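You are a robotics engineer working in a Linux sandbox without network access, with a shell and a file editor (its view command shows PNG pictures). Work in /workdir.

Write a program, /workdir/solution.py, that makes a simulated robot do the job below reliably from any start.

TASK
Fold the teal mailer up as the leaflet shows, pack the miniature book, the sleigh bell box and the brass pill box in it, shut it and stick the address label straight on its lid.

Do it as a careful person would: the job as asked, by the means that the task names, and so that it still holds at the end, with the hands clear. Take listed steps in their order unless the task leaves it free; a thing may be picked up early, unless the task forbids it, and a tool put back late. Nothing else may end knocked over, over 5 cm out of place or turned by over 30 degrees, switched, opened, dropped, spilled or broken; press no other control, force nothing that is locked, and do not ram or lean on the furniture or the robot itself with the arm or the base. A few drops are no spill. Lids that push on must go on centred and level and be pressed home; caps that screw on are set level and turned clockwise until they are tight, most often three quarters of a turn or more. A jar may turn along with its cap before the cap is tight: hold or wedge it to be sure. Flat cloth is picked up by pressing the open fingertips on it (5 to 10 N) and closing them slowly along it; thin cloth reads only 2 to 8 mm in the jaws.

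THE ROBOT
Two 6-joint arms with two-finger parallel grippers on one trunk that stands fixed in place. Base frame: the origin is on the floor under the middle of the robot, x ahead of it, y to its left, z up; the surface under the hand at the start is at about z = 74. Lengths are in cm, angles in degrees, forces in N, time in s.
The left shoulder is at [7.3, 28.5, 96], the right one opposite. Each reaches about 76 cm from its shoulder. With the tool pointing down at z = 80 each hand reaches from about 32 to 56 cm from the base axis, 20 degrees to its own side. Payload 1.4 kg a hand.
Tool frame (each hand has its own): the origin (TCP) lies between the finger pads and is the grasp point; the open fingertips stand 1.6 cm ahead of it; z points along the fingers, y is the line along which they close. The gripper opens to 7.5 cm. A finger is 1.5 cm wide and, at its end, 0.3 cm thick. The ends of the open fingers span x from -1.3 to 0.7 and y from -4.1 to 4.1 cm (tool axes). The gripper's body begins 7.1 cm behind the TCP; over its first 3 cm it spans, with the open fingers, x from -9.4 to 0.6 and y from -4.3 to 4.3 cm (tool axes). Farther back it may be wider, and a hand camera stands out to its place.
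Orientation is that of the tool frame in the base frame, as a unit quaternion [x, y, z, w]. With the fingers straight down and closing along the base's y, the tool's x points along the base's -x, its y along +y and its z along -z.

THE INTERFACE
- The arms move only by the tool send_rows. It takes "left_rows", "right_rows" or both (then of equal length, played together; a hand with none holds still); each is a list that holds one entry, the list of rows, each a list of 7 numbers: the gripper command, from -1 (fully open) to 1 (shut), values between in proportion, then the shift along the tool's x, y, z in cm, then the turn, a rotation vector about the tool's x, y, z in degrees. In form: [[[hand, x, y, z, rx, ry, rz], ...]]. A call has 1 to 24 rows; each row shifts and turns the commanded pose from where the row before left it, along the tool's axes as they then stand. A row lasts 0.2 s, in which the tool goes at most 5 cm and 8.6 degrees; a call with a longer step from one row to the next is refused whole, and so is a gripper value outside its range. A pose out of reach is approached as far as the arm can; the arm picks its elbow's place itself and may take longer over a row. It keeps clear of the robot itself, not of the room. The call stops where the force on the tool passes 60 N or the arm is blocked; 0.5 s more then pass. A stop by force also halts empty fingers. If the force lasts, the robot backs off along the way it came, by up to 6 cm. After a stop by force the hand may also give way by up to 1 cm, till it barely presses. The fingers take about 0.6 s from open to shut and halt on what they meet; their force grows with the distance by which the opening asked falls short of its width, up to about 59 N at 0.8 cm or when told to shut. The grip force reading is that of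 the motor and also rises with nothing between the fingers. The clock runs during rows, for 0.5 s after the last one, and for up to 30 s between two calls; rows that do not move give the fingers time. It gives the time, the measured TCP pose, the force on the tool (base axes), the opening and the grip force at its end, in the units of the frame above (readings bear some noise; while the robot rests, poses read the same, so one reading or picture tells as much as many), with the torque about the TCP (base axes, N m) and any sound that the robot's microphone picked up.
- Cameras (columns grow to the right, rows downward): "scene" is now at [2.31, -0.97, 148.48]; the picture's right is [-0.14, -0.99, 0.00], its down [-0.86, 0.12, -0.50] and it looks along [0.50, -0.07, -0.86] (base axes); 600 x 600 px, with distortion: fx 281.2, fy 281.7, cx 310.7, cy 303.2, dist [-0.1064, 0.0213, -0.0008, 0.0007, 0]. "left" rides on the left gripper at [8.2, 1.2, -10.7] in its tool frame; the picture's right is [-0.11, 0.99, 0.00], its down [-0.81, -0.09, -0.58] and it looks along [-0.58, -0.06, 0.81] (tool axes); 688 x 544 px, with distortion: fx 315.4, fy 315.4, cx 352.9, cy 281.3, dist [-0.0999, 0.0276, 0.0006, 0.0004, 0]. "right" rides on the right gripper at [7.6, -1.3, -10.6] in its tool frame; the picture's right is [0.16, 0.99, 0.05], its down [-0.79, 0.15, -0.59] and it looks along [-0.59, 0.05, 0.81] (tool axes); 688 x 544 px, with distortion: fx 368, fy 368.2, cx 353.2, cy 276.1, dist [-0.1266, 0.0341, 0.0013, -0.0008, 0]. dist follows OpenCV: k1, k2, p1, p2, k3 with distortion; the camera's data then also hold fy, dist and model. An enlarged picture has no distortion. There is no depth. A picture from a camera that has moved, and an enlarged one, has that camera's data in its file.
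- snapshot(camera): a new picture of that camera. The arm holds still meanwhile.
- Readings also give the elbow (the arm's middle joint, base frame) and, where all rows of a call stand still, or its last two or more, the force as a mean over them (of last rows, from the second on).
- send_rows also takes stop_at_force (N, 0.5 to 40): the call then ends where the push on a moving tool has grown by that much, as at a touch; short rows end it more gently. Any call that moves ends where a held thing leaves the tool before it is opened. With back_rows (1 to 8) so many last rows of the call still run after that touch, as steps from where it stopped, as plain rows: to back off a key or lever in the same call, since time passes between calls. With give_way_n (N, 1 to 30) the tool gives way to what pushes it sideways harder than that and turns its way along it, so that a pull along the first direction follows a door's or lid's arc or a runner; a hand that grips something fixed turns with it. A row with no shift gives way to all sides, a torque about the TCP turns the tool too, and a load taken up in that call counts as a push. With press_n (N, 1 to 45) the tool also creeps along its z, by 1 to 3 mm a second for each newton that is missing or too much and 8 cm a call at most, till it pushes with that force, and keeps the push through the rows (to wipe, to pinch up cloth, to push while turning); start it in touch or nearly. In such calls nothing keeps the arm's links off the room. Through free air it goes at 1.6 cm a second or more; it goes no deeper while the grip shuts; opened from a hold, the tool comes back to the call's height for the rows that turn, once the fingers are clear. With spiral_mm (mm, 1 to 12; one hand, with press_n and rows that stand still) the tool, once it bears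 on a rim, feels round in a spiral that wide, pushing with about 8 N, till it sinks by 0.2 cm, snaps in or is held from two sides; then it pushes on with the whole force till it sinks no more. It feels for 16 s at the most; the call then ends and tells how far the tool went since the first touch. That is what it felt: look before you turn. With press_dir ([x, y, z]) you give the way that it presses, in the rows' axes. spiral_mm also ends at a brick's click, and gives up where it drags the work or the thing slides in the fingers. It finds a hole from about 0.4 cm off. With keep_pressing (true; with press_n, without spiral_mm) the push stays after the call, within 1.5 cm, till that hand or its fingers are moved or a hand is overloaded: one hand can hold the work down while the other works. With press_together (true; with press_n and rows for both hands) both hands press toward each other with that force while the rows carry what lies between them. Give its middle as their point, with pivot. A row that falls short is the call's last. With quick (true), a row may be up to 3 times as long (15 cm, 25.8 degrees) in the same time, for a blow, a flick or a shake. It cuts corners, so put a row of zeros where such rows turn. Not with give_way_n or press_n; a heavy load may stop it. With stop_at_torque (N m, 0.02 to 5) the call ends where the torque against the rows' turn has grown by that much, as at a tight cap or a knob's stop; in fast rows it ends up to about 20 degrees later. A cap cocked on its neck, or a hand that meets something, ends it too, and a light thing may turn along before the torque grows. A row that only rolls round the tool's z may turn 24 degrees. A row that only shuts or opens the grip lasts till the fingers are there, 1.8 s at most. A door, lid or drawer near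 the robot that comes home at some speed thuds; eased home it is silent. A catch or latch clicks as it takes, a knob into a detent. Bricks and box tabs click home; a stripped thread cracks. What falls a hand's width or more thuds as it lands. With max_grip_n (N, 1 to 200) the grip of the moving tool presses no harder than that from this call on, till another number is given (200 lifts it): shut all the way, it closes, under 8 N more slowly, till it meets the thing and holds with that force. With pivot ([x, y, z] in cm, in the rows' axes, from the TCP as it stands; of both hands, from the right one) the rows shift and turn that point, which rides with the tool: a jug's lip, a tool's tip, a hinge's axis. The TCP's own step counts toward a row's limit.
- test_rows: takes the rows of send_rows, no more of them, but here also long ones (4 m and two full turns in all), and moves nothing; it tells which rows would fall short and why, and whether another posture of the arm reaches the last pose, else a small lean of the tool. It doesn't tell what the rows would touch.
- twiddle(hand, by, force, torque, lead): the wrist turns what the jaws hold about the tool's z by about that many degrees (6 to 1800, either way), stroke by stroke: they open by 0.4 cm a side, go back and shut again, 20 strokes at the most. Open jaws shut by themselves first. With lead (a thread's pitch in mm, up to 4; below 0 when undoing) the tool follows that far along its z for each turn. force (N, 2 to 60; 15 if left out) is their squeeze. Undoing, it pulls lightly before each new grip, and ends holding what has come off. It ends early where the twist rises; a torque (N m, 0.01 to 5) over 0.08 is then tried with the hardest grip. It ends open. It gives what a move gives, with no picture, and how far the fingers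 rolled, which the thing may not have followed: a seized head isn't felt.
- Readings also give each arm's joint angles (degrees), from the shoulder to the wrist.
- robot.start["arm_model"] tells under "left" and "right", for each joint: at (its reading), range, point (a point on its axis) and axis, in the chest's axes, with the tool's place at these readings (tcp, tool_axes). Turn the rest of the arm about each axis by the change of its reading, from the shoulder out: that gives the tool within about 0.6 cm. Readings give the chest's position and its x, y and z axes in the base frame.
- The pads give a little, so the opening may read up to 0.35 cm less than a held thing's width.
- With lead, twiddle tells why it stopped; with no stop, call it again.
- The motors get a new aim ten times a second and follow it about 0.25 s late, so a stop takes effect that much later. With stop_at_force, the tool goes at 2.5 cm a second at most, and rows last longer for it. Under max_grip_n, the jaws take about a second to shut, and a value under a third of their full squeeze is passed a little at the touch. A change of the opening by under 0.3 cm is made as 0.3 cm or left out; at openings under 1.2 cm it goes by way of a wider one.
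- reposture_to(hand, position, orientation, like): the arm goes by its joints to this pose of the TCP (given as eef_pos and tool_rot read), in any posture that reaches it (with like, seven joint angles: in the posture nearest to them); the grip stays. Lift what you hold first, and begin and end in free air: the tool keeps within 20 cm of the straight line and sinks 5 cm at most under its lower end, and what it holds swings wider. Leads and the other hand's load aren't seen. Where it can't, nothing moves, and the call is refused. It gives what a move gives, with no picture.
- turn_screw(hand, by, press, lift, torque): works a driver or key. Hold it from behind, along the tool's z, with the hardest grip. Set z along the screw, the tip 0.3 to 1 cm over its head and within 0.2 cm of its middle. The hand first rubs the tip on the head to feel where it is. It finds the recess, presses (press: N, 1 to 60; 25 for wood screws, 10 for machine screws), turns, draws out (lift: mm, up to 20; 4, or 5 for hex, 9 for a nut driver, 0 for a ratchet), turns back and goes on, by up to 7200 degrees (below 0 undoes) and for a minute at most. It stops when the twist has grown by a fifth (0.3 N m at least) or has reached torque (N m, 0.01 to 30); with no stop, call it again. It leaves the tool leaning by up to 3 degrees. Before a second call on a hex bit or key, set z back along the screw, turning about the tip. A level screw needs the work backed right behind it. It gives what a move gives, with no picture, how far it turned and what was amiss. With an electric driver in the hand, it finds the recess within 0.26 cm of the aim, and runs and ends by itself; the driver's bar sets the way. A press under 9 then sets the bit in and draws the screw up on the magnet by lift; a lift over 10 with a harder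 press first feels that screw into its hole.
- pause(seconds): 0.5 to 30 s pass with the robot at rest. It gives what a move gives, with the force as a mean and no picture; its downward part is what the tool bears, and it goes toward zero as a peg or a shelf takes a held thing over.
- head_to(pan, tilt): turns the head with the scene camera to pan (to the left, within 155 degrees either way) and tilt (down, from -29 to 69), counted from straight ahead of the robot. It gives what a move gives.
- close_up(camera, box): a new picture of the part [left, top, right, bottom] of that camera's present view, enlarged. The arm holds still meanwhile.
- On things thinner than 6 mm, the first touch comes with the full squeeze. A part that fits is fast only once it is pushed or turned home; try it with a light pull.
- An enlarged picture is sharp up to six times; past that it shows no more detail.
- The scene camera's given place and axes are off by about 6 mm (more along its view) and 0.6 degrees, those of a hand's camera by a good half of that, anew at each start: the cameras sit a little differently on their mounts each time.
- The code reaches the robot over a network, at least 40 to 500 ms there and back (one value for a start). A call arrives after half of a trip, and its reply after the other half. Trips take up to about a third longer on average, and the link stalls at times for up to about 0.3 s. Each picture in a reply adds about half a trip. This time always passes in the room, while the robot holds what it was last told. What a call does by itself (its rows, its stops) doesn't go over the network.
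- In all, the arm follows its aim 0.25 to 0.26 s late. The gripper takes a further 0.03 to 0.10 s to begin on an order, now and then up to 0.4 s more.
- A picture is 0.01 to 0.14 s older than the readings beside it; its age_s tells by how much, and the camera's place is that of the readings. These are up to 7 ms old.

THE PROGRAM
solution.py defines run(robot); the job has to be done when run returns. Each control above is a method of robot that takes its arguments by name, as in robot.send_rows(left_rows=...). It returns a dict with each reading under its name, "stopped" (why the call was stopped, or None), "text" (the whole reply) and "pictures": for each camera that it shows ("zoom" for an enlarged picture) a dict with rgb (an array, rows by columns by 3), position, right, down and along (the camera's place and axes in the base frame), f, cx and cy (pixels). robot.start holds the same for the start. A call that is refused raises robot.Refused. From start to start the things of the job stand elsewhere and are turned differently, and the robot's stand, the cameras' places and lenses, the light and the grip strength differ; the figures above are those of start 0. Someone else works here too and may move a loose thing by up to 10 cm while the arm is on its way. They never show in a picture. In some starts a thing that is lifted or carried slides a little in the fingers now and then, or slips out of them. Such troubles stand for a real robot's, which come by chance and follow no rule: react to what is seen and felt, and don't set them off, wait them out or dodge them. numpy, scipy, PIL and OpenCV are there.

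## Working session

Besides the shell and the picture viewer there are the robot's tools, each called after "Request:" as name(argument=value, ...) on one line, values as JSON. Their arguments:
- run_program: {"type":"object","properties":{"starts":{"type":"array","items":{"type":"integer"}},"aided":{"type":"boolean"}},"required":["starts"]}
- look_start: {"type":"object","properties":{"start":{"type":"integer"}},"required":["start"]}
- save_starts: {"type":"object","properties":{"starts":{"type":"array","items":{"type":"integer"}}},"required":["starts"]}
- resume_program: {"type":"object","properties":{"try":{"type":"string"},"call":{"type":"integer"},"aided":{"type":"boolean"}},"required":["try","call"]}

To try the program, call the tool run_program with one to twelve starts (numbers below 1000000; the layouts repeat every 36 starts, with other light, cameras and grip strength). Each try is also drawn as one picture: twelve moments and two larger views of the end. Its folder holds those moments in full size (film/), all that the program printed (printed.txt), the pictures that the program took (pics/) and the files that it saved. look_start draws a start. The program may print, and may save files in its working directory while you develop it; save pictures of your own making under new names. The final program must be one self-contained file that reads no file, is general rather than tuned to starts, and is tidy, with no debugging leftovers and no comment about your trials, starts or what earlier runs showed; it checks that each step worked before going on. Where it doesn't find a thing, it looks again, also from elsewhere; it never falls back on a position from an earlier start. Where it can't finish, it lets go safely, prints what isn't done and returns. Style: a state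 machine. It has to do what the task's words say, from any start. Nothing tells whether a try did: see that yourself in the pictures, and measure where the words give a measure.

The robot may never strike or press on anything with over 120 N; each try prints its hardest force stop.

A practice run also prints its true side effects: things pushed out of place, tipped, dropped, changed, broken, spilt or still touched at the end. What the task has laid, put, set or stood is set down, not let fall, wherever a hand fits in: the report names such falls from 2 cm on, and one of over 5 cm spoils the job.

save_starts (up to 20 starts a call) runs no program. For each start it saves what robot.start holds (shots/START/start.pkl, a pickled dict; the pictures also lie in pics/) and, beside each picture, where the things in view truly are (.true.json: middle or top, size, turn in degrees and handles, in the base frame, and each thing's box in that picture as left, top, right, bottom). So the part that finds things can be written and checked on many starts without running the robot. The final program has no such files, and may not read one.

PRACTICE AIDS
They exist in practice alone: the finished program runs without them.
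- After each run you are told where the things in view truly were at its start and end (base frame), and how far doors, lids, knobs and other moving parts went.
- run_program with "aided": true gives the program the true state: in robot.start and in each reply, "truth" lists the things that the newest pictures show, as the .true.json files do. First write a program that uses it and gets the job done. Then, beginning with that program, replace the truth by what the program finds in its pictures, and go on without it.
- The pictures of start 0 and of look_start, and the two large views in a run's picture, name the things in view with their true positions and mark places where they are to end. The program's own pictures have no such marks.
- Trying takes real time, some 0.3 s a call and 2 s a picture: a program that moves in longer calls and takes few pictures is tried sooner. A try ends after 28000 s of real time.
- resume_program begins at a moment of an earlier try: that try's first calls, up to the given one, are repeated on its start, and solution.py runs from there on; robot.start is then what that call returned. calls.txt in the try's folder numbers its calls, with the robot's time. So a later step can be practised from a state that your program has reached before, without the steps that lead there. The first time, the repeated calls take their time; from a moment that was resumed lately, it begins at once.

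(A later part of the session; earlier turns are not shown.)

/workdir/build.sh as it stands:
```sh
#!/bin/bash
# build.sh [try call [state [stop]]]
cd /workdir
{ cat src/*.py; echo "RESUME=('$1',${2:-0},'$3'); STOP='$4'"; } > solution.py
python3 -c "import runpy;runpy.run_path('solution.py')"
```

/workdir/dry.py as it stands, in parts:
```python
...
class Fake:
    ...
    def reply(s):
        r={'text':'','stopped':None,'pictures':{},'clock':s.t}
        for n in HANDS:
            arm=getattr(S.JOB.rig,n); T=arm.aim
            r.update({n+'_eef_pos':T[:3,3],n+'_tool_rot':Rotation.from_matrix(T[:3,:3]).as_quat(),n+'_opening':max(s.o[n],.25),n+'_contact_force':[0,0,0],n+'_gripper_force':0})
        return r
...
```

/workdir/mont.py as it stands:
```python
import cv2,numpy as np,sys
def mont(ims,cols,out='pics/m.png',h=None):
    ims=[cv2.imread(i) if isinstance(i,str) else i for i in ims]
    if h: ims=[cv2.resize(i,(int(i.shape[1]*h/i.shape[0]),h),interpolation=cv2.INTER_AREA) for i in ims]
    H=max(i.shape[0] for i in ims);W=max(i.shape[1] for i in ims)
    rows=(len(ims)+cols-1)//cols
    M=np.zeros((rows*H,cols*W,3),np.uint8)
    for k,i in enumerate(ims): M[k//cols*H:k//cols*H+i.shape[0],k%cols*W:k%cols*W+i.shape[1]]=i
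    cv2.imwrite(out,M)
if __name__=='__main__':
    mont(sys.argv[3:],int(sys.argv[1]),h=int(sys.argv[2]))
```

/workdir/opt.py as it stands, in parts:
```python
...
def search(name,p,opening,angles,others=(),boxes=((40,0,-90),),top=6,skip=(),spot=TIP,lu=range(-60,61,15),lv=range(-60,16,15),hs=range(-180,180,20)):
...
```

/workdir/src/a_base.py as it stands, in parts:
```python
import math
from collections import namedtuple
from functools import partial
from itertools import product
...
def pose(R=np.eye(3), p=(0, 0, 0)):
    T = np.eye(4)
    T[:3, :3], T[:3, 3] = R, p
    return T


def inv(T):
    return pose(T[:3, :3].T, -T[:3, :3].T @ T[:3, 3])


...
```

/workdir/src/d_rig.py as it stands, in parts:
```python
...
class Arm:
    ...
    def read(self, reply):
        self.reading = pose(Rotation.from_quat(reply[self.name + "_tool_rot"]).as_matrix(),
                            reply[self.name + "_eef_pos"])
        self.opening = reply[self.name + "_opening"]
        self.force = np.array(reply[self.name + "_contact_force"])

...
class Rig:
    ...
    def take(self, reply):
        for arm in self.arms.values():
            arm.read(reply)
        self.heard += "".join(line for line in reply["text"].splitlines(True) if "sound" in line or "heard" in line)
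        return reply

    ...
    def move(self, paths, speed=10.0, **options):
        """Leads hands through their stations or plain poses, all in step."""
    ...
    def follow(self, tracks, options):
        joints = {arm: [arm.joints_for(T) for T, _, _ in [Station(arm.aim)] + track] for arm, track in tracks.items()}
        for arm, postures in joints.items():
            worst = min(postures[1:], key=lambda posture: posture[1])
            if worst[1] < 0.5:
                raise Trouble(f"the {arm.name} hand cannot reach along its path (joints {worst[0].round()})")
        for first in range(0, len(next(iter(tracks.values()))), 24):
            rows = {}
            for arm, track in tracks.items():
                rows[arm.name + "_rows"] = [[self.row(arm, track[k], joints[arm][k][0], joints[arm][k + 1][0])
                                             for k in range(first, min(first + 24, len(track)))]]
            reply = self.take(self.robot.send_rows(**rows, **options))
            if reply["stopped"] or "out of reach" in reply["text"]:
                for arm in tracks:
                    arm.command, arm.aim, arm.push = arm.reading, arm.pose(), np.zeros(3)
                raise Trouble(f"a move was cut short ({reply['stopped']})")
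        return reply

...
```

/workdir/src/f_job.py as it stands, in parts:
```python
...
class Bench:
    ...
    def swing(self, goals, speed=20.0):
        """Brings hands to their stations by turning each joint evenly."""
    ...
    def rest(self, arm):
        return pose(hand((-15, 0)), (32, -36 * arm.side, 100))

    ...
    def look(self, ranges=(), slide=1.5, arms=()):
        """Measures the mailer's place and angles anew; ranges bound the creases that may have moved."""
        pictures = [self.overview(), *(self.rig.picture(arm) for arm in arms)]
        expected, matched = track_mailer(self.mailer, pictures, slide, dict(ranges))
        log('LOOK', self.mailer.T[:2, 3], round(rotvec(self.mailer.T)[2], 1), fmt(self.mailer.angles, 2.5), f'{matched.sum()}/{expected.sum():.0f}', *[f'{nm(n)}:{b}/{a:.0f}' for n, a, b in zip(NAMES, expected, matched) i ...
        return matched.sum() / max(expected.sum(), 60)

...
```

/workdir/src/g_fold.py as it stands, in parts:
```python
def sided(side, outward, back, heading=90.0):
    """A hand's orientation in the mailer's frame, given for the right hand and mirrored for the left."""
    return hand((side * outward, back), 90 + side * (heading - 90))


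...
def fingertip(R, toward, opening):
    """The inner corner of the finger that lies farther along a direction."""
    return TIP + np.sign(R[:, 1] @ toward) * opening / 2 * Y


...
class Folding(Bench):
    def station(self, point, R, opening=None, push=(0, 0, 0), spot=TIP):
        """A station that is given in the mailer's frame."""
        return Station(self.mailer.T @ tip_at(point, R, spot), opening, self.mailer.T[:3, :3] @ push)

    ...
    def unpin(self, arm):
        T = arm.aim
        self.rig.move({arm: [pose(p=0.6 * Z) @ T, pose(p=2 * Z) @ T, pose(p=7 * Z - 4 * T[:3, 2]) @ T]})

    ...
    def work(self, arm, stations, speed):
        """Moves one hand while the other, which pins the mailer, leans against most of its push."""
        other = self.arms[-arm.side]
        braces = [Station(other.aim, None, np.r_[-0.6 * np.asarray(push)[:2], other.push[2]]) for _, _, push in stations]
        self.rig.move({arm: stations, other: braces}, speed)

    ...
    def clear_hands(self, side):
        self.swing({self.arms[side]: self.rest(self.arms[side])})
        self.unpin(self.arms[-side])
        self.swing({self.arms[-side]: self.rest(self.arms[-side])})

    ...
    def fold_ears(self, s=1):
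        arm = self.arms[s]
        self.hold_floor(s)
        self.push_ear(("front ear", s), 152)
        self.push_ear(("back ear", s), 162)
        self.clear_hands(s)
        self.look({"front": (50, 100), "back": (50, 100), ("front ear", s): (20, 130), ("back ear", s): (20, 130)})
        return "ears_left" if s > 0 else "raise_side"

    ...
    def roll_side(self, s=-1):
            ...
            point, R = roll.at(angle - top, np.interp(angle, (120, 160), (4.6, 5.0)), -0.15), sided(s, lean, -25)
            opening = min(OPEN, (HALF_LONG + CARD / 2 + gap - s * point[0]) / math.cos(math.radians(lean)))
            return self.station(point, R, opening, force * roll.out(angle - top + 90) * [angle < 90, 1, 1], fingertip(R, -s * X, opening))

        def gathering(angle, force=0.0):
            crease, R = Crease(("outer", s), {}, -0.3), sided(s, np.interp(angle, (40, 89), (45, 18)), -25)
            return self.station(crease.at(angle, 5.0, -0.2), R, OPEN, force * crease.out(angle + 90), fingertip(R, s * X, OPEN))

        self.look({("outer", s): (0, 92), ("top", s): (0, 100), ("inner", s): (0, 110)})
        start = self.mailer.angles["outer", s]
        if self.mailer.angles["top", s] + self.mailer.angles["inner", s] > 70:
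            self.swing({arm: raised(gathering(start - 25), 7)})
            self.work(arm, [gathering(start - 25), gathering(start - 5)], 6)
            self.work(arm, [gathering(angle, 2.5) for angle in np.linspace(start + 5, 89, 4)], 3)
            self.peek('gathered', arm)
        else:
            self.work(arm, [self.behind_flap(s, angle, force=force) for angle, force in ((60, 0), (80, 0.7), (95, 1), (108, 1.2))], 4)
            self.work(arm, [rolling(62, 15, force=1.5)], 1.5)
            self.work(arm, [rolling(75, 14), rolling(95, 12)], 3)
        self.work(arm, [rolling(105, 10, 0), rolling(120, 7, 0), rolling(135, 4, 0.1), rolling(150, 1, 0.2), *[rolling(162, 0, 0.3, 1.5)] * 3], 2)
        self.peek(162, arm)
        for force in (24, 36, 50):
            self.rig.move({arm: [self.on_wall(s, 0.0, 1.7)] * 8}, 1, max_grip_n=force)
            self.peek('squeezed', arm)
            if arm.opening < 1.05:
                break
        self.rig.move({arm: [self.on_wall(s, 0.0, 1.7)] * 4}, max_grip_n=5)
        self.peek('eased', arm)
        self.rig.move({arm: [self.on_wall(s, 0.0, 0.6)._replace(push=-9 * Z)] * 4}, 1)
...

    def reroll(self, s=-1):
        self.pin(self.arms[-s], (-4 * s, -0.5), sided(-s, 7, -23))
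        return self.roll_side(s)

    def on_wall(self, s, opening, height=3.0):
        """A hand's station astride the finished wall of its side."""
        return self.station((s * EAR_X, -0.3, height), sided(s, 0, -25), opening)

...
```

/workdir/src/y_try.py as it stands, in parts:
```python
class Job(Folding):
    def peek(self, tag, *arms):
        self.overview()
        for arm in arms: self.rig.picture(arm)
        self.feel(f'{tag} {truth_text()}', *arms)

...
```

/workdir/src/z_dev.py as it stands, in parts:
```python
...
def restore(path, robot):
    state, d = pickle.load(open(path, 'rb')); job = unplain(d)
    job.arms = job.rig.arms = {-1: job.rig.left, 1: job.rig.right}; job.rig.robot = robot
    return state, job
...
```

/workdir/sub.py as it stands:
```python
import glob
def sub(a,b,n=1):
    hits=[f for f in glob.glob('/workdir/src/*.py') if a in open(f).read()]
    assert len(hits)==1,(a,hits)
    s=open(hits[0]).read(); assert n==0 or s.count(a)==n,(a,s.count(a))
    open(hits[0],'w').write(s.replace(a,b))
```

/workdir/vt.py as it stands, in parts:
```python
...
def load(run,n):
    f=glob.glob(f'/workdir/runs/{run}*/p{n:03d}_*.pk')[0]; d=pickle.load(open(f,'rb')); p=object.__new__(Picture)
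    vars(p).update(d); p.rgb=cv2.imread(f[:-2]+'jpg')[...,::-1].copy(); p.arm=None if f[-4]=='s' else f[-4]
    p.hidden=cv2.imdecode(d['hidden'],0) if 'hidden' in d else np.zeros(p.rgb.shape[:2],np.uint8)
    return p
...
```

Request:
resume_program(try="035_start15", call=310, aided=true)

```text
start 15: the program ran to its end; ended at 700 s after 35 calls; force stops 0; side effects: none; picture: runs/036_start15/film.png
truly, at the start (base frame, cm): teal mailer middle [42.3, 0.6, 74.4], turned -102.0 degrees; miniature book middle [30.2, -32.8, 75.7], turned 15.0 degrees; teal mailer inside top [42.7, 0.6, 74.5], turned -102.0 degrees; sleigh bell box middle [31.5, -45.4, 75.8], turned -6.0 degrees; brass pill box middle [34.5, -39.5, 75.7], turned -63.0 degrees; address label middle [44.6, 35.9, 81.7], turned -89.0 degrees; order tray middle [32.0, -39.6, 74.9], turned -169.0 degrees; teal mailer right inner wall middle [38.1, -18.8, 74.4], turned to 0.0 degrees (shut 90.0, open 0.0); label feeder middle [48.3, 35.9, 78.0], turned -89.0 degrees; teal mailer right wall top middle [38.8, -15.5, 74.4], turned to 0.0 degrees (shut 90.0, open 0.0); teal mailer right front ear middle [31.0, -9.3, 74.4], turned to -0.0 degrees (shut 90.0, open 0.0); teal mailer right outer wall middle [39.6, -12.1, 74.4], turned to -0.0 degrees (shut 90.0, open 0.0); teal mailer left inner wall middle [46.5, 20.1, 74.4], turned to 0.0 degrees (shut 90.0, open 0.0); teal mailer right back ear middle [48.5, -13.1, 74.4], turned to 0.0 degrees (shut 90.0, open 0.0); teal mailer left front ear middle [36.2, 14.4, 74.4], turned to -0.0 degrees (shut 90.0, open 0.0); mailing carton left flap middle [62.1, 33.3, 83.6], turned to 7.0 degrees (shut -90.0, open 60.0)
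truly, at the end (base frame, cm): teal mailer middle [40.4, -7.9, 74.4], turned -90.0 degrees; miniature book middle [30.2, -32.8, 75.7], turned 15.0 degrees; teal mailer inside top [40.8, -7.9, 74.5], turned -90.0 degrees; sleigh bell box middle [31.5, -45.4, 75.8], turned -6.0 degrees; brass pill box middle [34.5, -39.5, 75.7], turned -63.0 degrees; address label middle [44.6, 35.9, 81.7], turned -89.0 degrees; order tray middle [32.0, -39.6, 74.9], turned -169.0 degrees; teal mailer right lid wing middle [47.5, -18.9, 86.5], turned to 2.0 degrees (shut 90.0, open 0.0); label feeder middle [48.3, 35.9, 78.0], turned -89.0 degrees; teal mailer right wall top middle [40.4, -17.4, 80.8], turned to 79.1 degrees (shut 90.0, open 0.0); teal mailer right front ear middle [36.9, -17.4, 77.6], turned to 89.5 degrees (shut 90.0, open 0.0); teal mailer right outer wall middle [40.4, -17.7, 77.6], turned to 89.6 degrees (shut 90.0, open 0.0); teal mailer right inner wall middle [40.4, -17.0, 77.7], turned to 100.2 degrees (shut 90.0, open 0.0); teal mailer right back ear middle [44.0, -17.4, 77.7], turned to 89.5 degrees (shut 90.0, open 0.0); teal mailer tuck flap middle [48.6, -7.9, 94.8], turned to -1.0 degrees (shut 90.0, open 0.0); teal mailer lid middle [47.6, -7.9, 86.4], turned to -1.0 degrees (shut 90.0, open 0.0)
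truly, parts that move: teal mailer right inner wall turns from 90 (shut) to 0 (open) degrees: 0 at the start, 0 to 101.9 on the way, 100.2 at the end; teal mailer right wall top turns from 90 (shut) to 0 (open) degrees: 0 at the start, 0 to 79.1 on the way, 79.1 at the end; teal mailer right front ear turns from 90 (shut) to 0 (open) degrees: -0 at the start, -0 to 89.6 on the way, 89.5 at the end; teal mailer right outer wall turns from 90 (shut) to 0 (open) degrees: -0 at the start, -0 to 90 on the way, 89.6 at the end; teal mailer left inner wall turns from 90 (shut) to 0 (open) degrees: 0 at the start, 0 to 110.7 on the way, 108.1 at the end; teal mailer right back ear turns from 90 (shut) to 0 (open) degrees: 0 at the start, 0 to 89.6 on the way, 89.5 at the end; teal mailer left front ear turns from 90 (shut) to 0 (open) degrees: -0 at the start, -0 to 95.3 on the way, 89.5 at the end; mailing carton left flap turns from -90 (shut) to 60 (open) degrees: 7 at the start, 7 to 7 on the way, 7 at the end
```

```bash
cd /workdir && ./lg 40 190
```

```text
10:29:09
runs/036_start15
[310] STATE reroll cpu 0.41
[314] LOOK [39.96 -7.73] -89.5 front=85 back=85 Ol=53 Tl=73 Il=42 FEl=97 BEl=94 Or=91 Tr=90 Ir=90 FEr=94 BEr=96 296/333 back:3/6 | true front=86 back=85 FEl=88 BEl=88 Or=90 Tr=79 Ir=100 FEr=
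[319] gathered front=85 Ol=90 Tl=50 Il=63 FEl=90 BEl=90 Or=90 Tr=79 Ir=100 FEr=90 @40.4,-7.9,-90 | [-6.01 -0.49  6.42] [ 1.8 -0.2  0.6] 7.5
[322] 162 front=85 Ol=88 Tl=71 Il=88 FEl=89 BEl=89 Or=90 Tr=79 Ir=100 FEr=90 @40.4,-7.9,-90 | [-8.51 -0.37  1.8 ] [-0.5  0.3 -0.3] 2.82
[325] squeezed front=85 Ol=90 Tl=69 Il=111 FEl=90 BEl=90 Or=90 Tr=79 Ir=100 FEr=90 @40.4,-7.9,-90 | [-9.31 -0.35  1.73] [ 0.2  0.1 -0.2] 0.87
[328] eased front=85 Ol=90 Tl=69 Il=111 FEl=90 BEl=90 Or=90 Tr=79 Ir=100 FEr=90 @40.4,-7.9,-90 | [-9.35 -0.32  1.73] [ 0.2  0.1 -0.2] 0.87
[331] sunk front=85 Ol=90 Tl=69 Il=111 FEl=90 BEl=90 Or=90 Tr=79 Ir=100 FEr=90 @40.4,-7.9,-90 | [-9.34 -0.51  1.4 ] [  1.2   2.3 -13.8] 0.87
[334] open front=85 Ol=90 Tl=70 Il=108 FEl=90 BEl=90 Or=90 Tr=79 Ir=100 FEr=90 @40.4,-7.9,-90 | [-9.33 -0.33  0.63] [-0.1 -0.2  0.8] 4.96
[339] topped front=85 Ol=90 Tl=70 Il=108 FEl=90 BEl=90 Or=90 Tr=79 Ir=100 FEr=90 @40.4,-7.9,-90 | [-9.04 -0.6   6.36] [ -0.    0.4 -12.4] 0.0
[344] LOOK [40.   -7.66] -89.6 front=84 back=85 Ol=54 Tl=86 Il=28 FEl=96 BEl=94 Or=90 Tr=90 Ir=90 FEr=94 BEr=96 430/557 back:3/12 FEl:1/14 BEl:1/12 FEr:7/30 BEr:1/40 | true Or=90 Tr=79 Ir=10
[345] END next
```

```bash
cd /workdir && tail -2 runs/036_start15/log.txt | cut -c170-; grep -l -i -E 'click|thud|sound' runs/*/log.txt runs/*/printed.txt; python3 - <<'E'
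import pickle,glob
d=pickle.load(open('runs/036_start15/p339_l.pk','rb'))
seen=set()
for t in d['truth']:
    if t['name'] not in seen and ('left' in t['name'] or t['name']=='teal mailer') and 'teal' in t['name']: print({k:v for k,v in t.items() if k not in('box',)})
    seen.add(t['name'])
print(seen)
E
ls runs/036_start15/*.jpg | tr '\n' ' '; python3 mont.py 3 544 runs/036_start15/p{314_s,344_s,339_l}.jpg
```

```text
rue Or=90 Tr=79 Ir=100 FEr=90 BEr=90 @40.4,-7.9,-90

{'name': 'teal mailer', 'centre': [40.4, -7.9, 74.4], 'size': [19.6, 11.8, 0.3], 'yaw': -90.0, 'tilt': 0, 'foot_top_z': [74.2, 74.5]}
{'name': 'teal mailer left wall top', 'centre': [40.4, 1.6, 80.8], 'moves': 'turns', 'axis': [1.0, 0.0, 0.0], 'pivot': [40.4, 2.0, 80.7], 'now': 69.7, 'shut_open': [90.0, 0.0]}
{'name': 'teal mailer left inner wall', 'centre': [40.4, 1.2, 77.8], 'handles': [[40.4, 1.1, 75.5]], 'moves': 'turns', 'axis': [1.0, 0.0, 0.0], 'pivot': [40.4, 1.3, 80.9], 'now': 108.0, 'shut_open': [90.0, 0.0]}
{'name': 'teal mailer left outer wall', 'centre': [40.4, 2.0, 77.6], 'moves': 'turns', 'axis': [1.0, 0.0, 0.0], 'pivot': [40.4, 1.9, 74.4], 'now': 89.8, 'shut_open': [90.0, 0.0]}
{'name': 'teal mailer left front ear', 'centre': [36.9, 1.6, 77.6], 'handles': [[39.0, 1.6, 77.4]], 'moves': 'turns', 'axis': [0.08, 0.0, -1.0], 'pivot': [34.3, 1.6, 77.6], 'now': 89.5, 'shut_open': [90.0, 0.0]}
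{'name': 'teal mailer left back ear', 'centre': [44.0, 1.6, 77.7], 'handles': [[41.9, 1.6, 77.5]], 'moves': 'turns', 'axis': [0.09, 0.0, 1.0], 'pivot': [46.6, 1.6, 77.6], 'now': 89.5, 'shut_open': [90.0, 0.0]}
{'teal mailer inside', 'address label', 'teal mailer right inner wall', 'teal mailer front wall', 'teal mailer left inner wall', 'teal mailer right wall top', 'brass pill box', 'teal mailer right outer wall', 'sleigh bell box', 'teal mailer left front ear', 'teal mailer left back ear', 'teal mailer right front ear', 'miniature book', 'teal mailer left wall top', 'teal mailer left outer wall', 'teal mailer'}
runs/036_start15/p314_s.jpg runs/036_start15/p318_s.jpg runs/036_start15/p319_l.jpg runs/036_start15/p321_s.jpg runs/036_start15/p322_l.jpg runs/036_start15/p324_s.jpg runs/036_start15/p325_l.jpg runs/036_start15/p327_s.jpg runs/036_start15/p328_l.jpg runs/036_start15/p330_s.jpg runs/036_start15/p331_l.jpg runs/036_start15/p333_s.jpg runs/036_start15/p334_l.jpg runs/036_start15/p338_s.jpg runs/036_start15/p339_l.jpg runs/036_start15/p344_s.jpg 
```

View /workdir/pics/m.png

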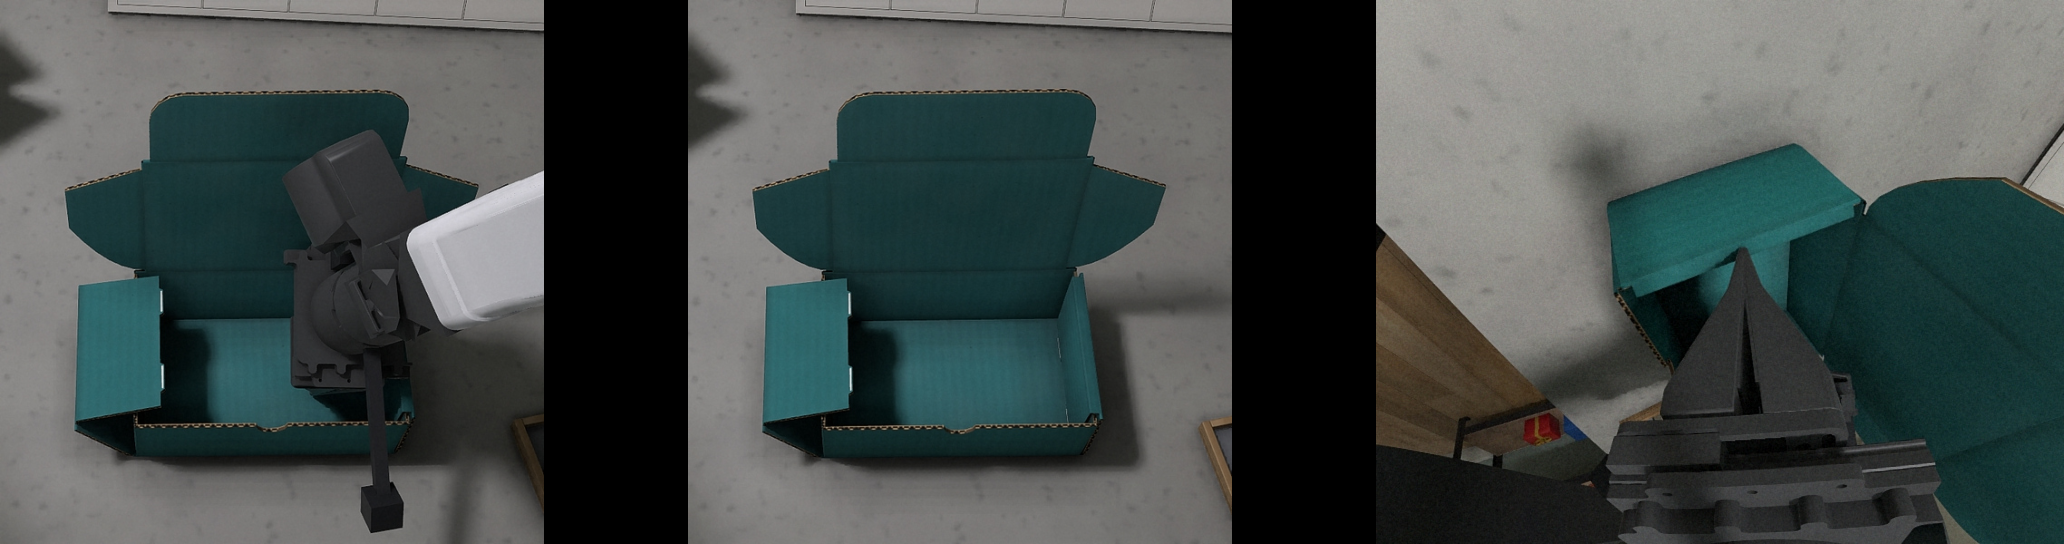

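```bash
cd /workdir && ls runs/036_start15/film | tr '\n' ' '; tail -12 runs/036_start15/calls.txt | tr '\n' ';'; python3 - <<'E'
import cv2,glob
from mont import mont
f=cv2.imread('runs/036_start15/film.png')
fs=sorted(glob.glob('runs/036_start15/film/*'))
mont([cv2.imread(x)[190:380,190:400] for x in fs[-3:]]+[f[700:860,200:400]],4,h=400)
E
```

```text
00_543s.png 01_543s.png 02_574s.png 03_574s.png 04_607s.png 05_607s.png 06_639s.png 07_639s.png 08_675s.png 09_675s.png 10_700s.png 11_700s.png 334 675.9 s snapshot;335 678.0 s send_rows;336 681.6 s send_rows;337 683.9 s send_rows;338 684.3 s close_up;339 684.8 s snapshot;340 687.4 s send_rows;341 690.8 s send_rows;342 695.0 s send_rows;343 697.5 s send_rows;344 697.8 s close_up;345 699.6 s pause;
```

View /workdir/pics/m.png

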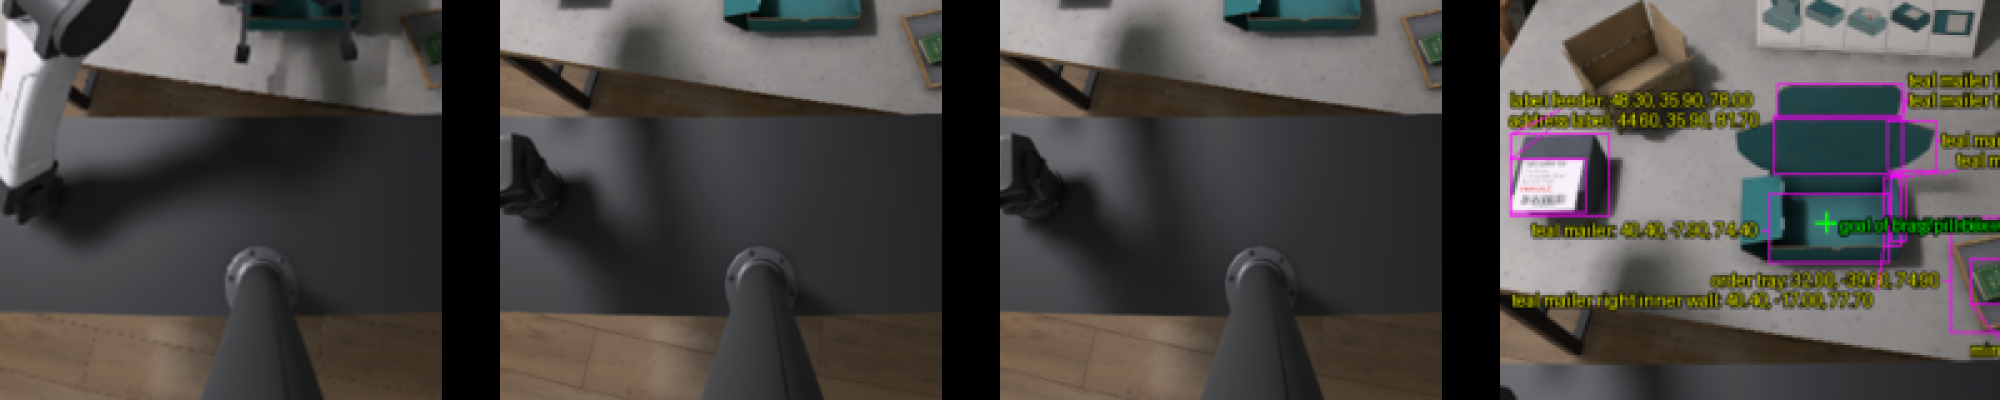

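```bash
cd /workdir && python3 - <<'E'
s=open('src/g_fold.py').read()
a=s.index("        self.peek(162, arm)"); b=s.index("        self.clear_hands(s)\n        self.look({(\"outer\", s): (0, 92), (\"top\", s): (0, 100), (\"inner\", s): (0, 110)})\n        return")
s=s[:a]+'''
        def pinching(opening, lean, down=0.0):
            R = sided(s, -lean, -25)
            return self.station((9.0 * s, -0.3, 2.2), R, opening, 0.3 * lean * s * X - down * Z, fingertip(R, -s * X, max(opening, 1.2)))

        for force in (24, 36, 50):
            self.rig.move({arm: [pinching(0.0, 3)] * 8}, 1, max_grip_n=force)
            self.peek('squeezed', arm)
            if arm.opening < 1.3:
                break
        self.work(arm, [pinching(0.0, 9, 5)] * 2 + [pinching(1.4, 9, 5)] * 2, 2)
        self.peek('leant', arm)
        self.work(arm, [pinching(1.4, lean, 16) for lean in np.linspace(9, 6, 10)], 2)
        self.peek('half', arm)
        self.work(arm, [pinching(1.4, lean, 16) for lean in np.linspace(6, 2, 12)], 2)
        self.peek('sunk', arm)
        self.rig.move({arm: [self.on_wall(s, 4.0, 1.0)] * 3 + [self.on_wall(s, 4.0, 9)]}, max_grip_n=200)
        self.peek('open', arm)
        def top(z, force=0): return self.station((s * 9.25, -0.3, z), sided(s, -3, -20, 180), 0.0, -force * Z)
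        self.rig.move({arm: [top(9), top(7.4)]})
        self.rig.move({arm: [top(6.8), top(6.2, 20)]}, 2)
        self.peek('topped', arm)
        self.rig.move({arm: [top(6.7), top(11)]})
        self.peek('off', arm)
'''+s[b:]
open('src/g_fold.py','w').write(s)
E
./build.sh 035_start15 310 reroll next;  python3 dry.py reroll 40 -8 -90 front=86,back=84,FE=95,BE=95,Or=90,Tr=90,Ir=90,Ol=52,Tl=50,Il=63 | tail
```

```text
-- reroll
reroll:1164>roll_side:1144>work:925 hh=2.1(j5/j5)
reroll:1164>roll_side:1146>work:925 hh=2.2(j5/j5)
reroll:1164>roll_side:1153 hh=1.1(j5/neck)
reroll:1164>roll_side:1154 hh=0.7(j5/neck)
reroll:1164>roll_side:1156 hh=0.7(j5/neck)
time 54
```

```bash
cd /workdir && python3 - <<'E'
from sub import sub
sub("""        self.work(arm, [pinching(0.0, 9, 5)] * 2 + [pinching(1.4, 9, 5)] * 2, 2)""","""        self.unpin(self.arms[-s])
        self.swing({self.arms[-s]: self.rest(self.arms[-s])})
        self.rig.move({arm: [pinching(0.0, 3, 7), pinching(0.0, 9, 7), pinching(0.0, 9, 7), pinching(1.4, 9, 7)]}, 2)""")
sub("self.work(arm, [pinching(1.4, lean, 16) for lean in np.linspace(9, 6, 10)], 2)","self.rig.move({arm: [pinching(1.4, lean, 16) for lean in np.linspace(9, 6, 10)]}, 2)")
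sub("self.work(arm, [pinching(1.4, lean, 16) for lean in np.linspace(6, 2, 12)], 2)","self.rig.move({arm: [pinching(1.4, lean, 16) for lean in np.linspace(6, 2, 12)]}, 2)")
sub("""        self.peek('off', arm)
        self.clear_hands(s)""","""        self.peek('off', arm)
        self.swing({arm: self.rest(arm)})""")
sub("a.opening)])","a.opening, np.degrees((inv(self.mailer.T) @ a.pose())[:2, 2]).round(1))])")
E
./build.sh 035_start15 310 reroll next;  python3 dry.py reroll 40 -8 -90 front=86,back=84,FE=95,BE=95,Or=90,Tr=90,Ir=90,Ol=52,Tl=50,Il=63 | tail
```

```text
-- reroll
time 54
```

Request:
resume_program(try="035_start15", call=310, aided=true)

```text
start 15: the program ran to its end; ended at 681 s after 22 calls; force stops 0; side effects: order box left side is still touched; order box left inner is still touched; picture: runs/037_start15/film.png
truly, at the start (base frame, cm): teal mailer middle [42.3, 0.6, 74.4], turned -102.0 degrees; miniature book middle [30.2, -32.8, 75.7], turned 15.0 degrees; teal mailer inside top [42.7, 0.6, 74.5], turned -102.0 degrees; sleigh bell box middle [31.5, -45.4, 75.8], turned -6.0 degrees; brass pill box middle [34.5, -39.5, 75.7], turned -63.0 degrees; address label middle [44.6, 35.9, 81.7], turned -89.0 degrees; order tray middle [32.0, -39.6, 74.9], turned -169.0 degrees; teal mailer right inner wall middle [38.1, -18.8, 74.4], turned to 0.0 degrees (shut 90.0, open 0.0); label feeder middle [48.3, 35.9, 78.0], turned -89.0 degrees; teal mailer right wall top middle [38.8, -15.5, 74.4], turned to 0.0 degrees (shut 90.0, open 0.0); teal mailer right front ear middle [31.0, -9.3, 74.4], turned to -0.0 degrees (shut 90.0, open 0.0); teal mailer right outer wall middle [39.6, -12.1, 74.4], turned to -0.0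 degrees (shut 90.0, open 0.0); teal mailer left inner wall middle [46.5, 20.1, 74.4], turned to 0.0 degrees (shut 90.0, open 0.0); teal mailer right back ear middle [48.5, -13.1, 74.4], turned to 0.0 degrees (shut 90.0, open 0.0); teal mailer left front ear middle [36.2, 14.4, 74.4], turned to -0.0 degrees (shut 90.0, open 0.0); mailing carton left flap middle [62.1, 33.3, 83.6], turned to 7.0 degrees (shut -90.0, open 60.0)
truly, at the end (base frame, cm): teal mailer middle [40.2, -6.9, 74.4], turned -89.0 degrees; miniature book middle [30.2, -32.8, 75.7], turned 15.0 degrees; teal mailer inside top [40.6, -6.9, 74.6], turned -89.0 degrees; sleigh bell box middle [31.5, -45.4, 75.8], turned -6.0 degrees; brass pill box middle [34.5, -39.5, 75.7], turned -63.0 degrees; teal mailer left outer wall middle [40.1, 2.9, 77.6], turned to 90.4 degrees (shut 90.0, open 0.0); teal mailer left inner wall middle [40.1, 2.2, 77.7], turned to 100.7 degrees (shut 90.0, open 0.0); teal mailer left front ear middle [36.7, 2.5, 77.5], turned to 90.0 degrees (shut 90.0, open 0.0); teal mailer left wall top middle [40.1, 2.5, 80.8], turned to 79.6 degrees (shut 90.0, open 0.0); teal mailer left back ear middle [43.5, 2.6, 77.6], turned to 90.0 degrees (shut 90.0, open 0.0); teal mailer front wall middle [34.2, -7.0, 77.5], turned to 87.4 degrees (shut 90.0, open 0.0); teal mailer back wall middle [46.3, -6.8, 77.6], turned to 87.2 degrees (shut 90.0, open 0.0); teal mailer left lid wing middle [46.6, 4.2, 86.5], turned to 0.1 degrees (shut 90.0, open 0.0); teal mailer lid middle [46.8, -6.8, 86.4], turned to -0.7 degrees (shut 90.0, open 0.0); teal mailer right inner wall middle [40.4, -16.1, 77.7], turned to 100.0 degrees (shut 90.0, open 0.0); teal mailer right front ear middle [37.0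, -16.5, 77.5], turned to 89.5 degrees (shut 90.0, open 0.0)
truly, parts that move: teal mailer right inner wall turns from 90 (shut) to 0 (open) degrees: 0 at the start, 0 to 100.3 on the way, 100 at the end; teal mailer right wall top turns from 90 (shut) to 0 (open) degrees: 0 at the start, 0 to 79.1 on the way, 79.1 at the end; teal mailer right front ear turns from 90 (shut) to 0 (open) degrees: -0 at the start, -0 to 89.5 on the way, 89.5 at the end; teal mailer right outer wall turns from 90 (shut) to 0 (open) degrees: -0 at the start, -0 to 89.6 on the way, 89.6 at the end; teal mailer left inner wall turns from 90 (shut) to 0 (open) degrees: 0 at the start, 0 to 111 on the way, 100.7 at the end; teal mailer right back ear turns from 90 (shut) to 0 (open) degrees: 0 at the start, 0 to 89.5 on the way, 89.5 at the end; teal mailer left front ear turns from 90 (shut) to 0 (open) degrees: -0 at the start, -0 to 90.1 on the way, 90 at the end; mailing carton left flap turns from -90 (shut) to 60 (open) degrees: 7 at the start, 7 to 7 on the way, 7 at the end
```

```bash
cd /workdir && ./lg 40 230 | sed 's/Or=90 Tr=[0-9]* Ir=[0-9]*//'
```

```text
10:33:28
runs/037_start15
[310] STATE reroll cpu 0.33
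[314] LOOK [40.07 -7.67] -89.5 front=85 back=86 Ol=53 Tl=79 Il=35 FEl=96 BEl=94 Or=91 Tr=90 Ir=90 FEr=94 BEr=96 294/335 back:1/6 FEl:2/9 | true front=86 back=85 FEl=88 BEl=88  FEr=90 BEr=90 @40.5,-7.8,-90
[319] gathered front=85 Ol=90 Tl=50 Il=63 FEl=90 BEl=90  FEr=90 @40.5,-7.8,-90 | [-6.01 -0.52  6.44] [ 1.7 -0.7  0.7] 7.5 [17.7 24.3]
[323] squeezed front=85 Ol=90 Tl=69 Il=111 FEl=90 BEl=90  FEr=90 @40.5,-7.8,-90 | [-9.35 -0.4   1.84] [-1.7 -0.2  1.9] 0.9 [-2.5 23.8]
[326] TEXT ['heard: click, click']
[328] leant front=86 back=86 Ol=90 Tl=80 Il=101 FEl=90 BEl=90 Ir=100 @40.6,-7.2,-88 | [-10.29  -0.92   1.58] [-2.6  0.5 -4.9] 1.45 [-9.7 22.2]
[331] half front=87 back=87 Ol=90 Tl=80 Il=101 FEl=90 BEl=90 Ir=100 @40.2,-6.8,-89 | [-10.68  -1.43   0.46] [-2.  -1.2 -9.7] 1.41 [-8.  21.7]
[332] TEXT ['stopped in row 1 (left hand): the held thing left the tool; the commanded pose is now the measured one']
[332] Traceback (most recent call last):
  File "solution.py", line 1270, in run
    state = getattr(job, state)()
  File "solution.py", line 1166, in reroll
    return self.roll_side(s)
  File "solution.py", line 1150, in roll_side
    self.rig.move({arm: [pinching(1.4, lean, 16) for lean in np.linspace(6, 2, 12)]}, 2)
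  File "solution.py", line 371, in move
    return self.follow({arm: track[1:] for arm, track in tracks.items()}, options)
  File "solution.py", line 388, in follow
    raise Trouble(f"a move was cut short ({reply['stopped']})")
<run_path>.Trouble: a move was cut short (stopped in row 1 (left hand): the held thing left the tool; the commanded pose is now the measured one)
```

```bash
cd /workdir && python3 - <<'E'
from sub import sub
s=open('src/g_fold.py').read()
a=s.index("        self.rig.move({arm: [pinching(0.0, 3, 7)"); b=s.index("        self.look({(\"outer\", s): (0, 92), (\"top\", s): (0, 100), (\"inner\", s): (0, 110)})\n        return")
s=s[:a]+'''        for lean in (6, 9):
            self.rig.move({arm: [pinching(0.0, lean, 7)] * 4}, 2)
            self.peek(lean, arm)
        self.rig.move({arm: [pinching(1.4, 9, 7)] * 3}, 2)
        self.peek('leant', arm)
        self.rig.move({arm: [pinching(1.7, 9, 4)] * 2 + [pinching(2.2, 8), self.on_wall(s, 5.0, 2.0), self.on_wall(s, 5.0, 9)]}, 5, max_grip_n=200)
        self.peek('open', arm)
        self.seat(s)
        self.seat(-s)
'''+s[b:]
s=s.replace('''    def reroll(''','''    def seat(self, s):
        arm = self.arms[s]
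        self.swing({arm: self.rest(arm)})
        self.mailer.angles.update({("outer", s): 90, ("top", s): 80, ("inner", s): 100})
        self.look()
        def top(z, force=0): return self.station((s * 9.25, -0.3, z), sided(s, -3, -20, 180), 0.0, -force * Z)
        self.swing({arm: top(12)})
        self.rig.move({arm: [top(7.4)]})
        for force in (10, 22):
            self.rig.move({arm: [top(6.8 - 0.03 * force, force)]}, 2)
            self.peek('topped', arm)
        self.rig.move({arm: [top(6.7), top(11)]})
        self.peek('off', arm)
        self.swing({arm: self.rest(arm)})

    def reroll(''').replace("0.3 * lean * s * X - down * Z","0.1 * lean * s * X - down * Z")
open('src/g_fold.py','w').write(s)
sub("""        for first in range(0, len(next(iter(tracks.values()))), 24):
            rows = {}
""","""        first = 0
        while first < len(next(iter(tracks.values()))):
            rows = {}
""")
sub("""            if reply["stopped"] or "out of reach" in reply["text"]:
""","""            let_go = re.search(r"row (\\d+).*held thing left", reply["text"])
            first += int(let_go[1]) if let_go else 24
            if let_go:
                for arm in tracks:
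                    arm.command = arm.reading
            elif reply["stopped"] or "out of reach" in reply["text"]:
""")
sub("import math\n","import math\nimport re\n")
sub("""        self.heard += "".join(line for line in reply["text"].splitlines(True) if "sound" in line or "heard" in line)
""","""        self.clicks += reply["text"].count("click")
""")
sub("""self.heard = \"\"""","self.clicks = 0")
sub("job.rig.robot = robot","job.rig.robot = robot; vars(job.rig).setdefault('clicks', 0)")
E
./build.sh 035_start15 310 reroll next;  python3 dry.py reroll 40 -8 -90 front=86,back=84,FE=95,BE=95,Or=90,Tr=90,Ir=90,Ol=52,Tl=50,Il=63 | tail
```

```text
-- reroll
time 70
```

Request:
resume_program(try="035_start15", call=310, aided=true)

```text
start 15: the program ran to its end; ended at 728 s after 57 calls; force stops 0; side effects: none; picture: runs/038_start15/film.png
truly, at the start (base frame, cm): teal mailer middle [42.3, 0.6, 74.4], turned -102.0 degrees; miniature book middle [30.2, -32.8, 75.7], turned 15.0 degrees; teal mailer inside top [42.7, 0.6, 74.5], turned -102.0 degrees; sleigh bell box middle [31.5, -45.4, 75.8], turned -6.0 degrees; brass pill box middle [34.5, -39.5, 75.7], turned -63.0 degrees; address label middle [44.6, 35.9, 81.7], turned -89.0 degrees; order tray middle [32.0, -39.6, 74.9], turned -169.0 degrees; teal mailer right inner wall middle [38.1, -18.8, 74.4], turned to 0.0 degrees (shut 90.0, open 0.0); label feeder middle [48.3, 35.9, 78.0], turned -89.0 degrees; teal mailer right wall top middle [38.8, -15.5, 74.4], turned to 0.0 degrees (shut 90.0, open 0.0); teal mailer right front ear middle [31.0, -9.3, 74.4], turned to -0.0 degrees (shut 90.0, open 0.0); teal mailer right outer wall middle [39.6, -12.1, 74.4], turned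 to -0.0 degrees (shut 90.0, open 0.0); teal mailer left inner wall middle [46.5, 20.1, 74.4], turned to 0.0 degrees (shut 90.0, open 0.0); teal mailer right back ear middle [48.5, -13.1, 74.4], turned to 0.0 degrees (shut 90.0, open 0.0); teal mailer left front ear middle [36.2, 14.4, 74.4], turned to -0.0 degrees (shut 90.0, open 0.0); mailing carton left flap middle [62.1, 33.3, 83.6], turned to 7.0 degrees (shut -90.0, open 60.0)
truly, at the end (base frame, cm): teal mailer middle [40.4, -7.1, 74.4], turned -90.0 degrees; miniature book middle [30.2, -32.8, 75.7], turned 15.0 degrees; teal mailer inside top [40.8, -7.1, 74.5], turned -90.0 degrees; sleigh bell box middle [31.5, -45.4, 75.8], turned -6.0 degrees; brass pill box middle [34.5, -39.5, 75.7], turned -63.0 degrees; address label middle [44.6, 35.9, 81.7], turned -89.0 degrees; order tray middle [32.0, -39.6, 74.9], turned -169.0 degrees; teal mailer right lid wing middle [46.4, -18.1, 86.5], turned to 2.0 degrees (shut 90.0, open 0.0); label feeder middle [48.3, 35.9, 78.0], turned -89.0 degrees; teal mailer right wall top middle [40.4, -16.6, 80.7], turned to 93.8 degrees (shut 90.0, open 0.0); teal mailer right outer wall middle [40.4, -16.9, 77.6], turned to 89.6 degrees (shut 90.0, open 0.0); teal mailer right inner wall middle [40.4, -16.2, 77.6], turned to 85.5 degrees (shut 90.0, open 0.0); teal mailer tuck flap middle [46.7, -7.1, 95.0], turned to -1.0 degrees (shut 90.0, open 0.0); teal mailer lid middle [46.5, -7.1, 86.4], turned to -0.8 degrees (shut 90.0, open 0.0); mailing carton left flap middle [63.9, 32.8, 83.6], turned to 7.0 degrees (shut -90.0, open 60.0); teal mailer front wall middle [34.4, -7.1, 77.5], turned to 89.4 degrees (shut 90.0, open 0.0)
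truly, parts that move: teal mailer right inner wall turns from 90 (shut) to 0 (open) degrees: 0 at the start, 0 to 100.3 on the way, 85.5 at the end; teal mailer right wall top turns from 90 (shut) to 0 (open) degrees: 0 at the start, 0 to 94.8 on the way, 93.8 at the end; teal mailer right front ear turns from 90 (shut) to 0 (open) degrees: -0 at the start, -0 to 89.5 on the way, 89.5 at the end; teal mailer right outer wall turns from 90 (shut) to 0 (open) degrees: -0 at the start, -0 to 89.7 on the way, 89.6 at the end; teal mailer left inner wall turns from 90 (shut) to 0 (open) degrees: 0 at the start, 0 to 110.8 on the way, 85.8 at the end; teal mailer right back ear turns from 90 (shut) to 0 (open) degrees: 0 at the start, 0 to 89.5 on the way, 89.5 at the end; teal mailer left front ear turns from 90 (shut) to 0 (open) degrees: -0 at the start, -0 to 90.1 on the way, 89.5 at the end; mailing carton left flap turns from -90 (shut) to 60 (open) degrees: 7 at the start, 7 to 7 on the way, 7 at the end
```

```bash
cd /workdir && ./lg 40 230 | sed -E 's/ [FB]E[lr]=[0-9]*//g'
```

```text
10:36:45
runs/038_start15
[310] STATE reroll cpu 0.39
[314] LOOK [39.95 -7.74] -89.5 front=85 back=86 Ol=53 Tl=73 Il=42 Or=91 Tr=90 Ir=90 295/333 back:3/6 | true front=86 back=85 Or=90 Tr=79 Ir=100 @40.4,-7.9,-90
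[319] gathered front=85 Ol=90 Tl=50 Il=63 Or=90 Tr=79 Ir=100 @40.4,-7.9,-90 | [-6.03 -0.48  6.44] [ 1.5 -0.4  0.6] 7.5 [17.9 24.1]
[323] squeezed front=85 Ol=90 Tl=69 Il=111 Or=90 Tr=79 Ir=100 @40.4,-7.9,-90 | [-9.32 -0.44  1.86] [-0.9  0.   1.6] 0.9 [-2.6 23.7]
[328] 6 front=85 back=85 Ol=90 Tl=71 Il=109 Ir=100 @40.8,-8.7,-89 | [-8.55 -0.45  1.76] [-2.4  0.2 -4.3] 0.94 [-4.1 23.3]
[331] 9 front=85 back=85 Ol=90 Tl=72 Il=109 Ir=100 @41.0,-9.2,-88 | [-8.11 -0.45  1.82] [-3.9  0.5 -4.1] 0.95 [-5.3 23.1]
[334] leant front=85 back=84 Ol=90 Tl=79 Il=101 Ir=100 @40.4,-7.8,-89 | [-9.59 -0.99  1.35] [-1.8  0.3 -3.6] 1.39 [-8.5 22.4]
[335] TEXT ['heard: click, click']
[337] open front=87 back=87 Ol=90 Tl=80 Il=99 @40.2,-7.2,-89 | [-9.3  -0.36  8.88] [-0.1 -0.1  0.5] 5.0 [ 0.1 24.1]
[339] LOOK [39.87 -6.9 ] -89.4 front=87 back=88 Ol=90 Tl=80 Il=100 Or=90 Tr=90 Ir=90 Wr=3 371/502 back:2/9 FEl:2/19 BEl:3/21 FEr:5/25 BEr:1/39 | true Or=90 Tr=79 Ir=100 @40.3,-7.1,-90
[344] topped front=88 back=87 Ol=90 Tl=80 Il=99 @40.3,-7.1,-90 | [-9.06 -0.85  6.37] [  0.    0.9 -10.7] 0.0 [-3.3 19. ]
[347] topped front=88 back=88 Ol=90 Tl=95 Il=86 @40.3,-7.1,-90 | [-9.17 -1.    5.83] [ -0.1   0.5 -22.3] 0.0 [-3.7 18.8]
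[350] off front=88 back=88 Ol=90 Tl=94 Il=86 @40.3,-7.0,-90 | [-9.1  -0.32 10.95] [ 0.2 -0.4 -0.1] 0.0 [-3.2 20. ]
[353] LOOK [39.92 -6.86] -89.6 front=87 back=88 Ol=90 Tl=80 Il=100 Or=90 Tr=80 Ir=100 373/491 back:1/9 FEl:2/19 BEl:7/21 FEr:3/21 BEr:0/34 | true Or=90 Tr=79 Ir=100 @40.3,-7.0,-90
[356] TEXT ['heard: click, click']
[358] topped front=89 back=89 Tl=94 Or=90 Tr=87 Ir=92 @40.3,-7.0,-90 | [ 9.16 -0.66  6.35] [  0.2   1.1 -10.7] 0.0 [ 3.1 18.5]
[361] topped front=89 back=89 Tl=94 Or=90 Tr=95 Ir=86 @40.3,-7.0,-90 | [ 9.25 -0.97  6.02] [  0.5   1.2 -23.4] 0.0 [ 3.3 18.4]
[364] off front=89 back=89 Tl=94 Il=86 Or=90 Tr=94 Ir=86 @40.4,-7.1,-90 | [ 9.12 -0.28 10.91] [-0.5 -0.8  0.4] 0.0 [ 3.4 20. ]
[366] LOOK [39.93 -6.87] -89.6 front=89 back=90 Ol=90 Tl=91 Il=99 Or=90 Tr=80 Ir=100 346/497 back:1/8 Tl:6/14 Il:7/35 FEl:1/19 BEl:0/19 FEr:2/18 BEr:0/32 | true front=89 Or=90 Tr=94 Ir=86 @40.4,-7.1,-90
[367] END next
```

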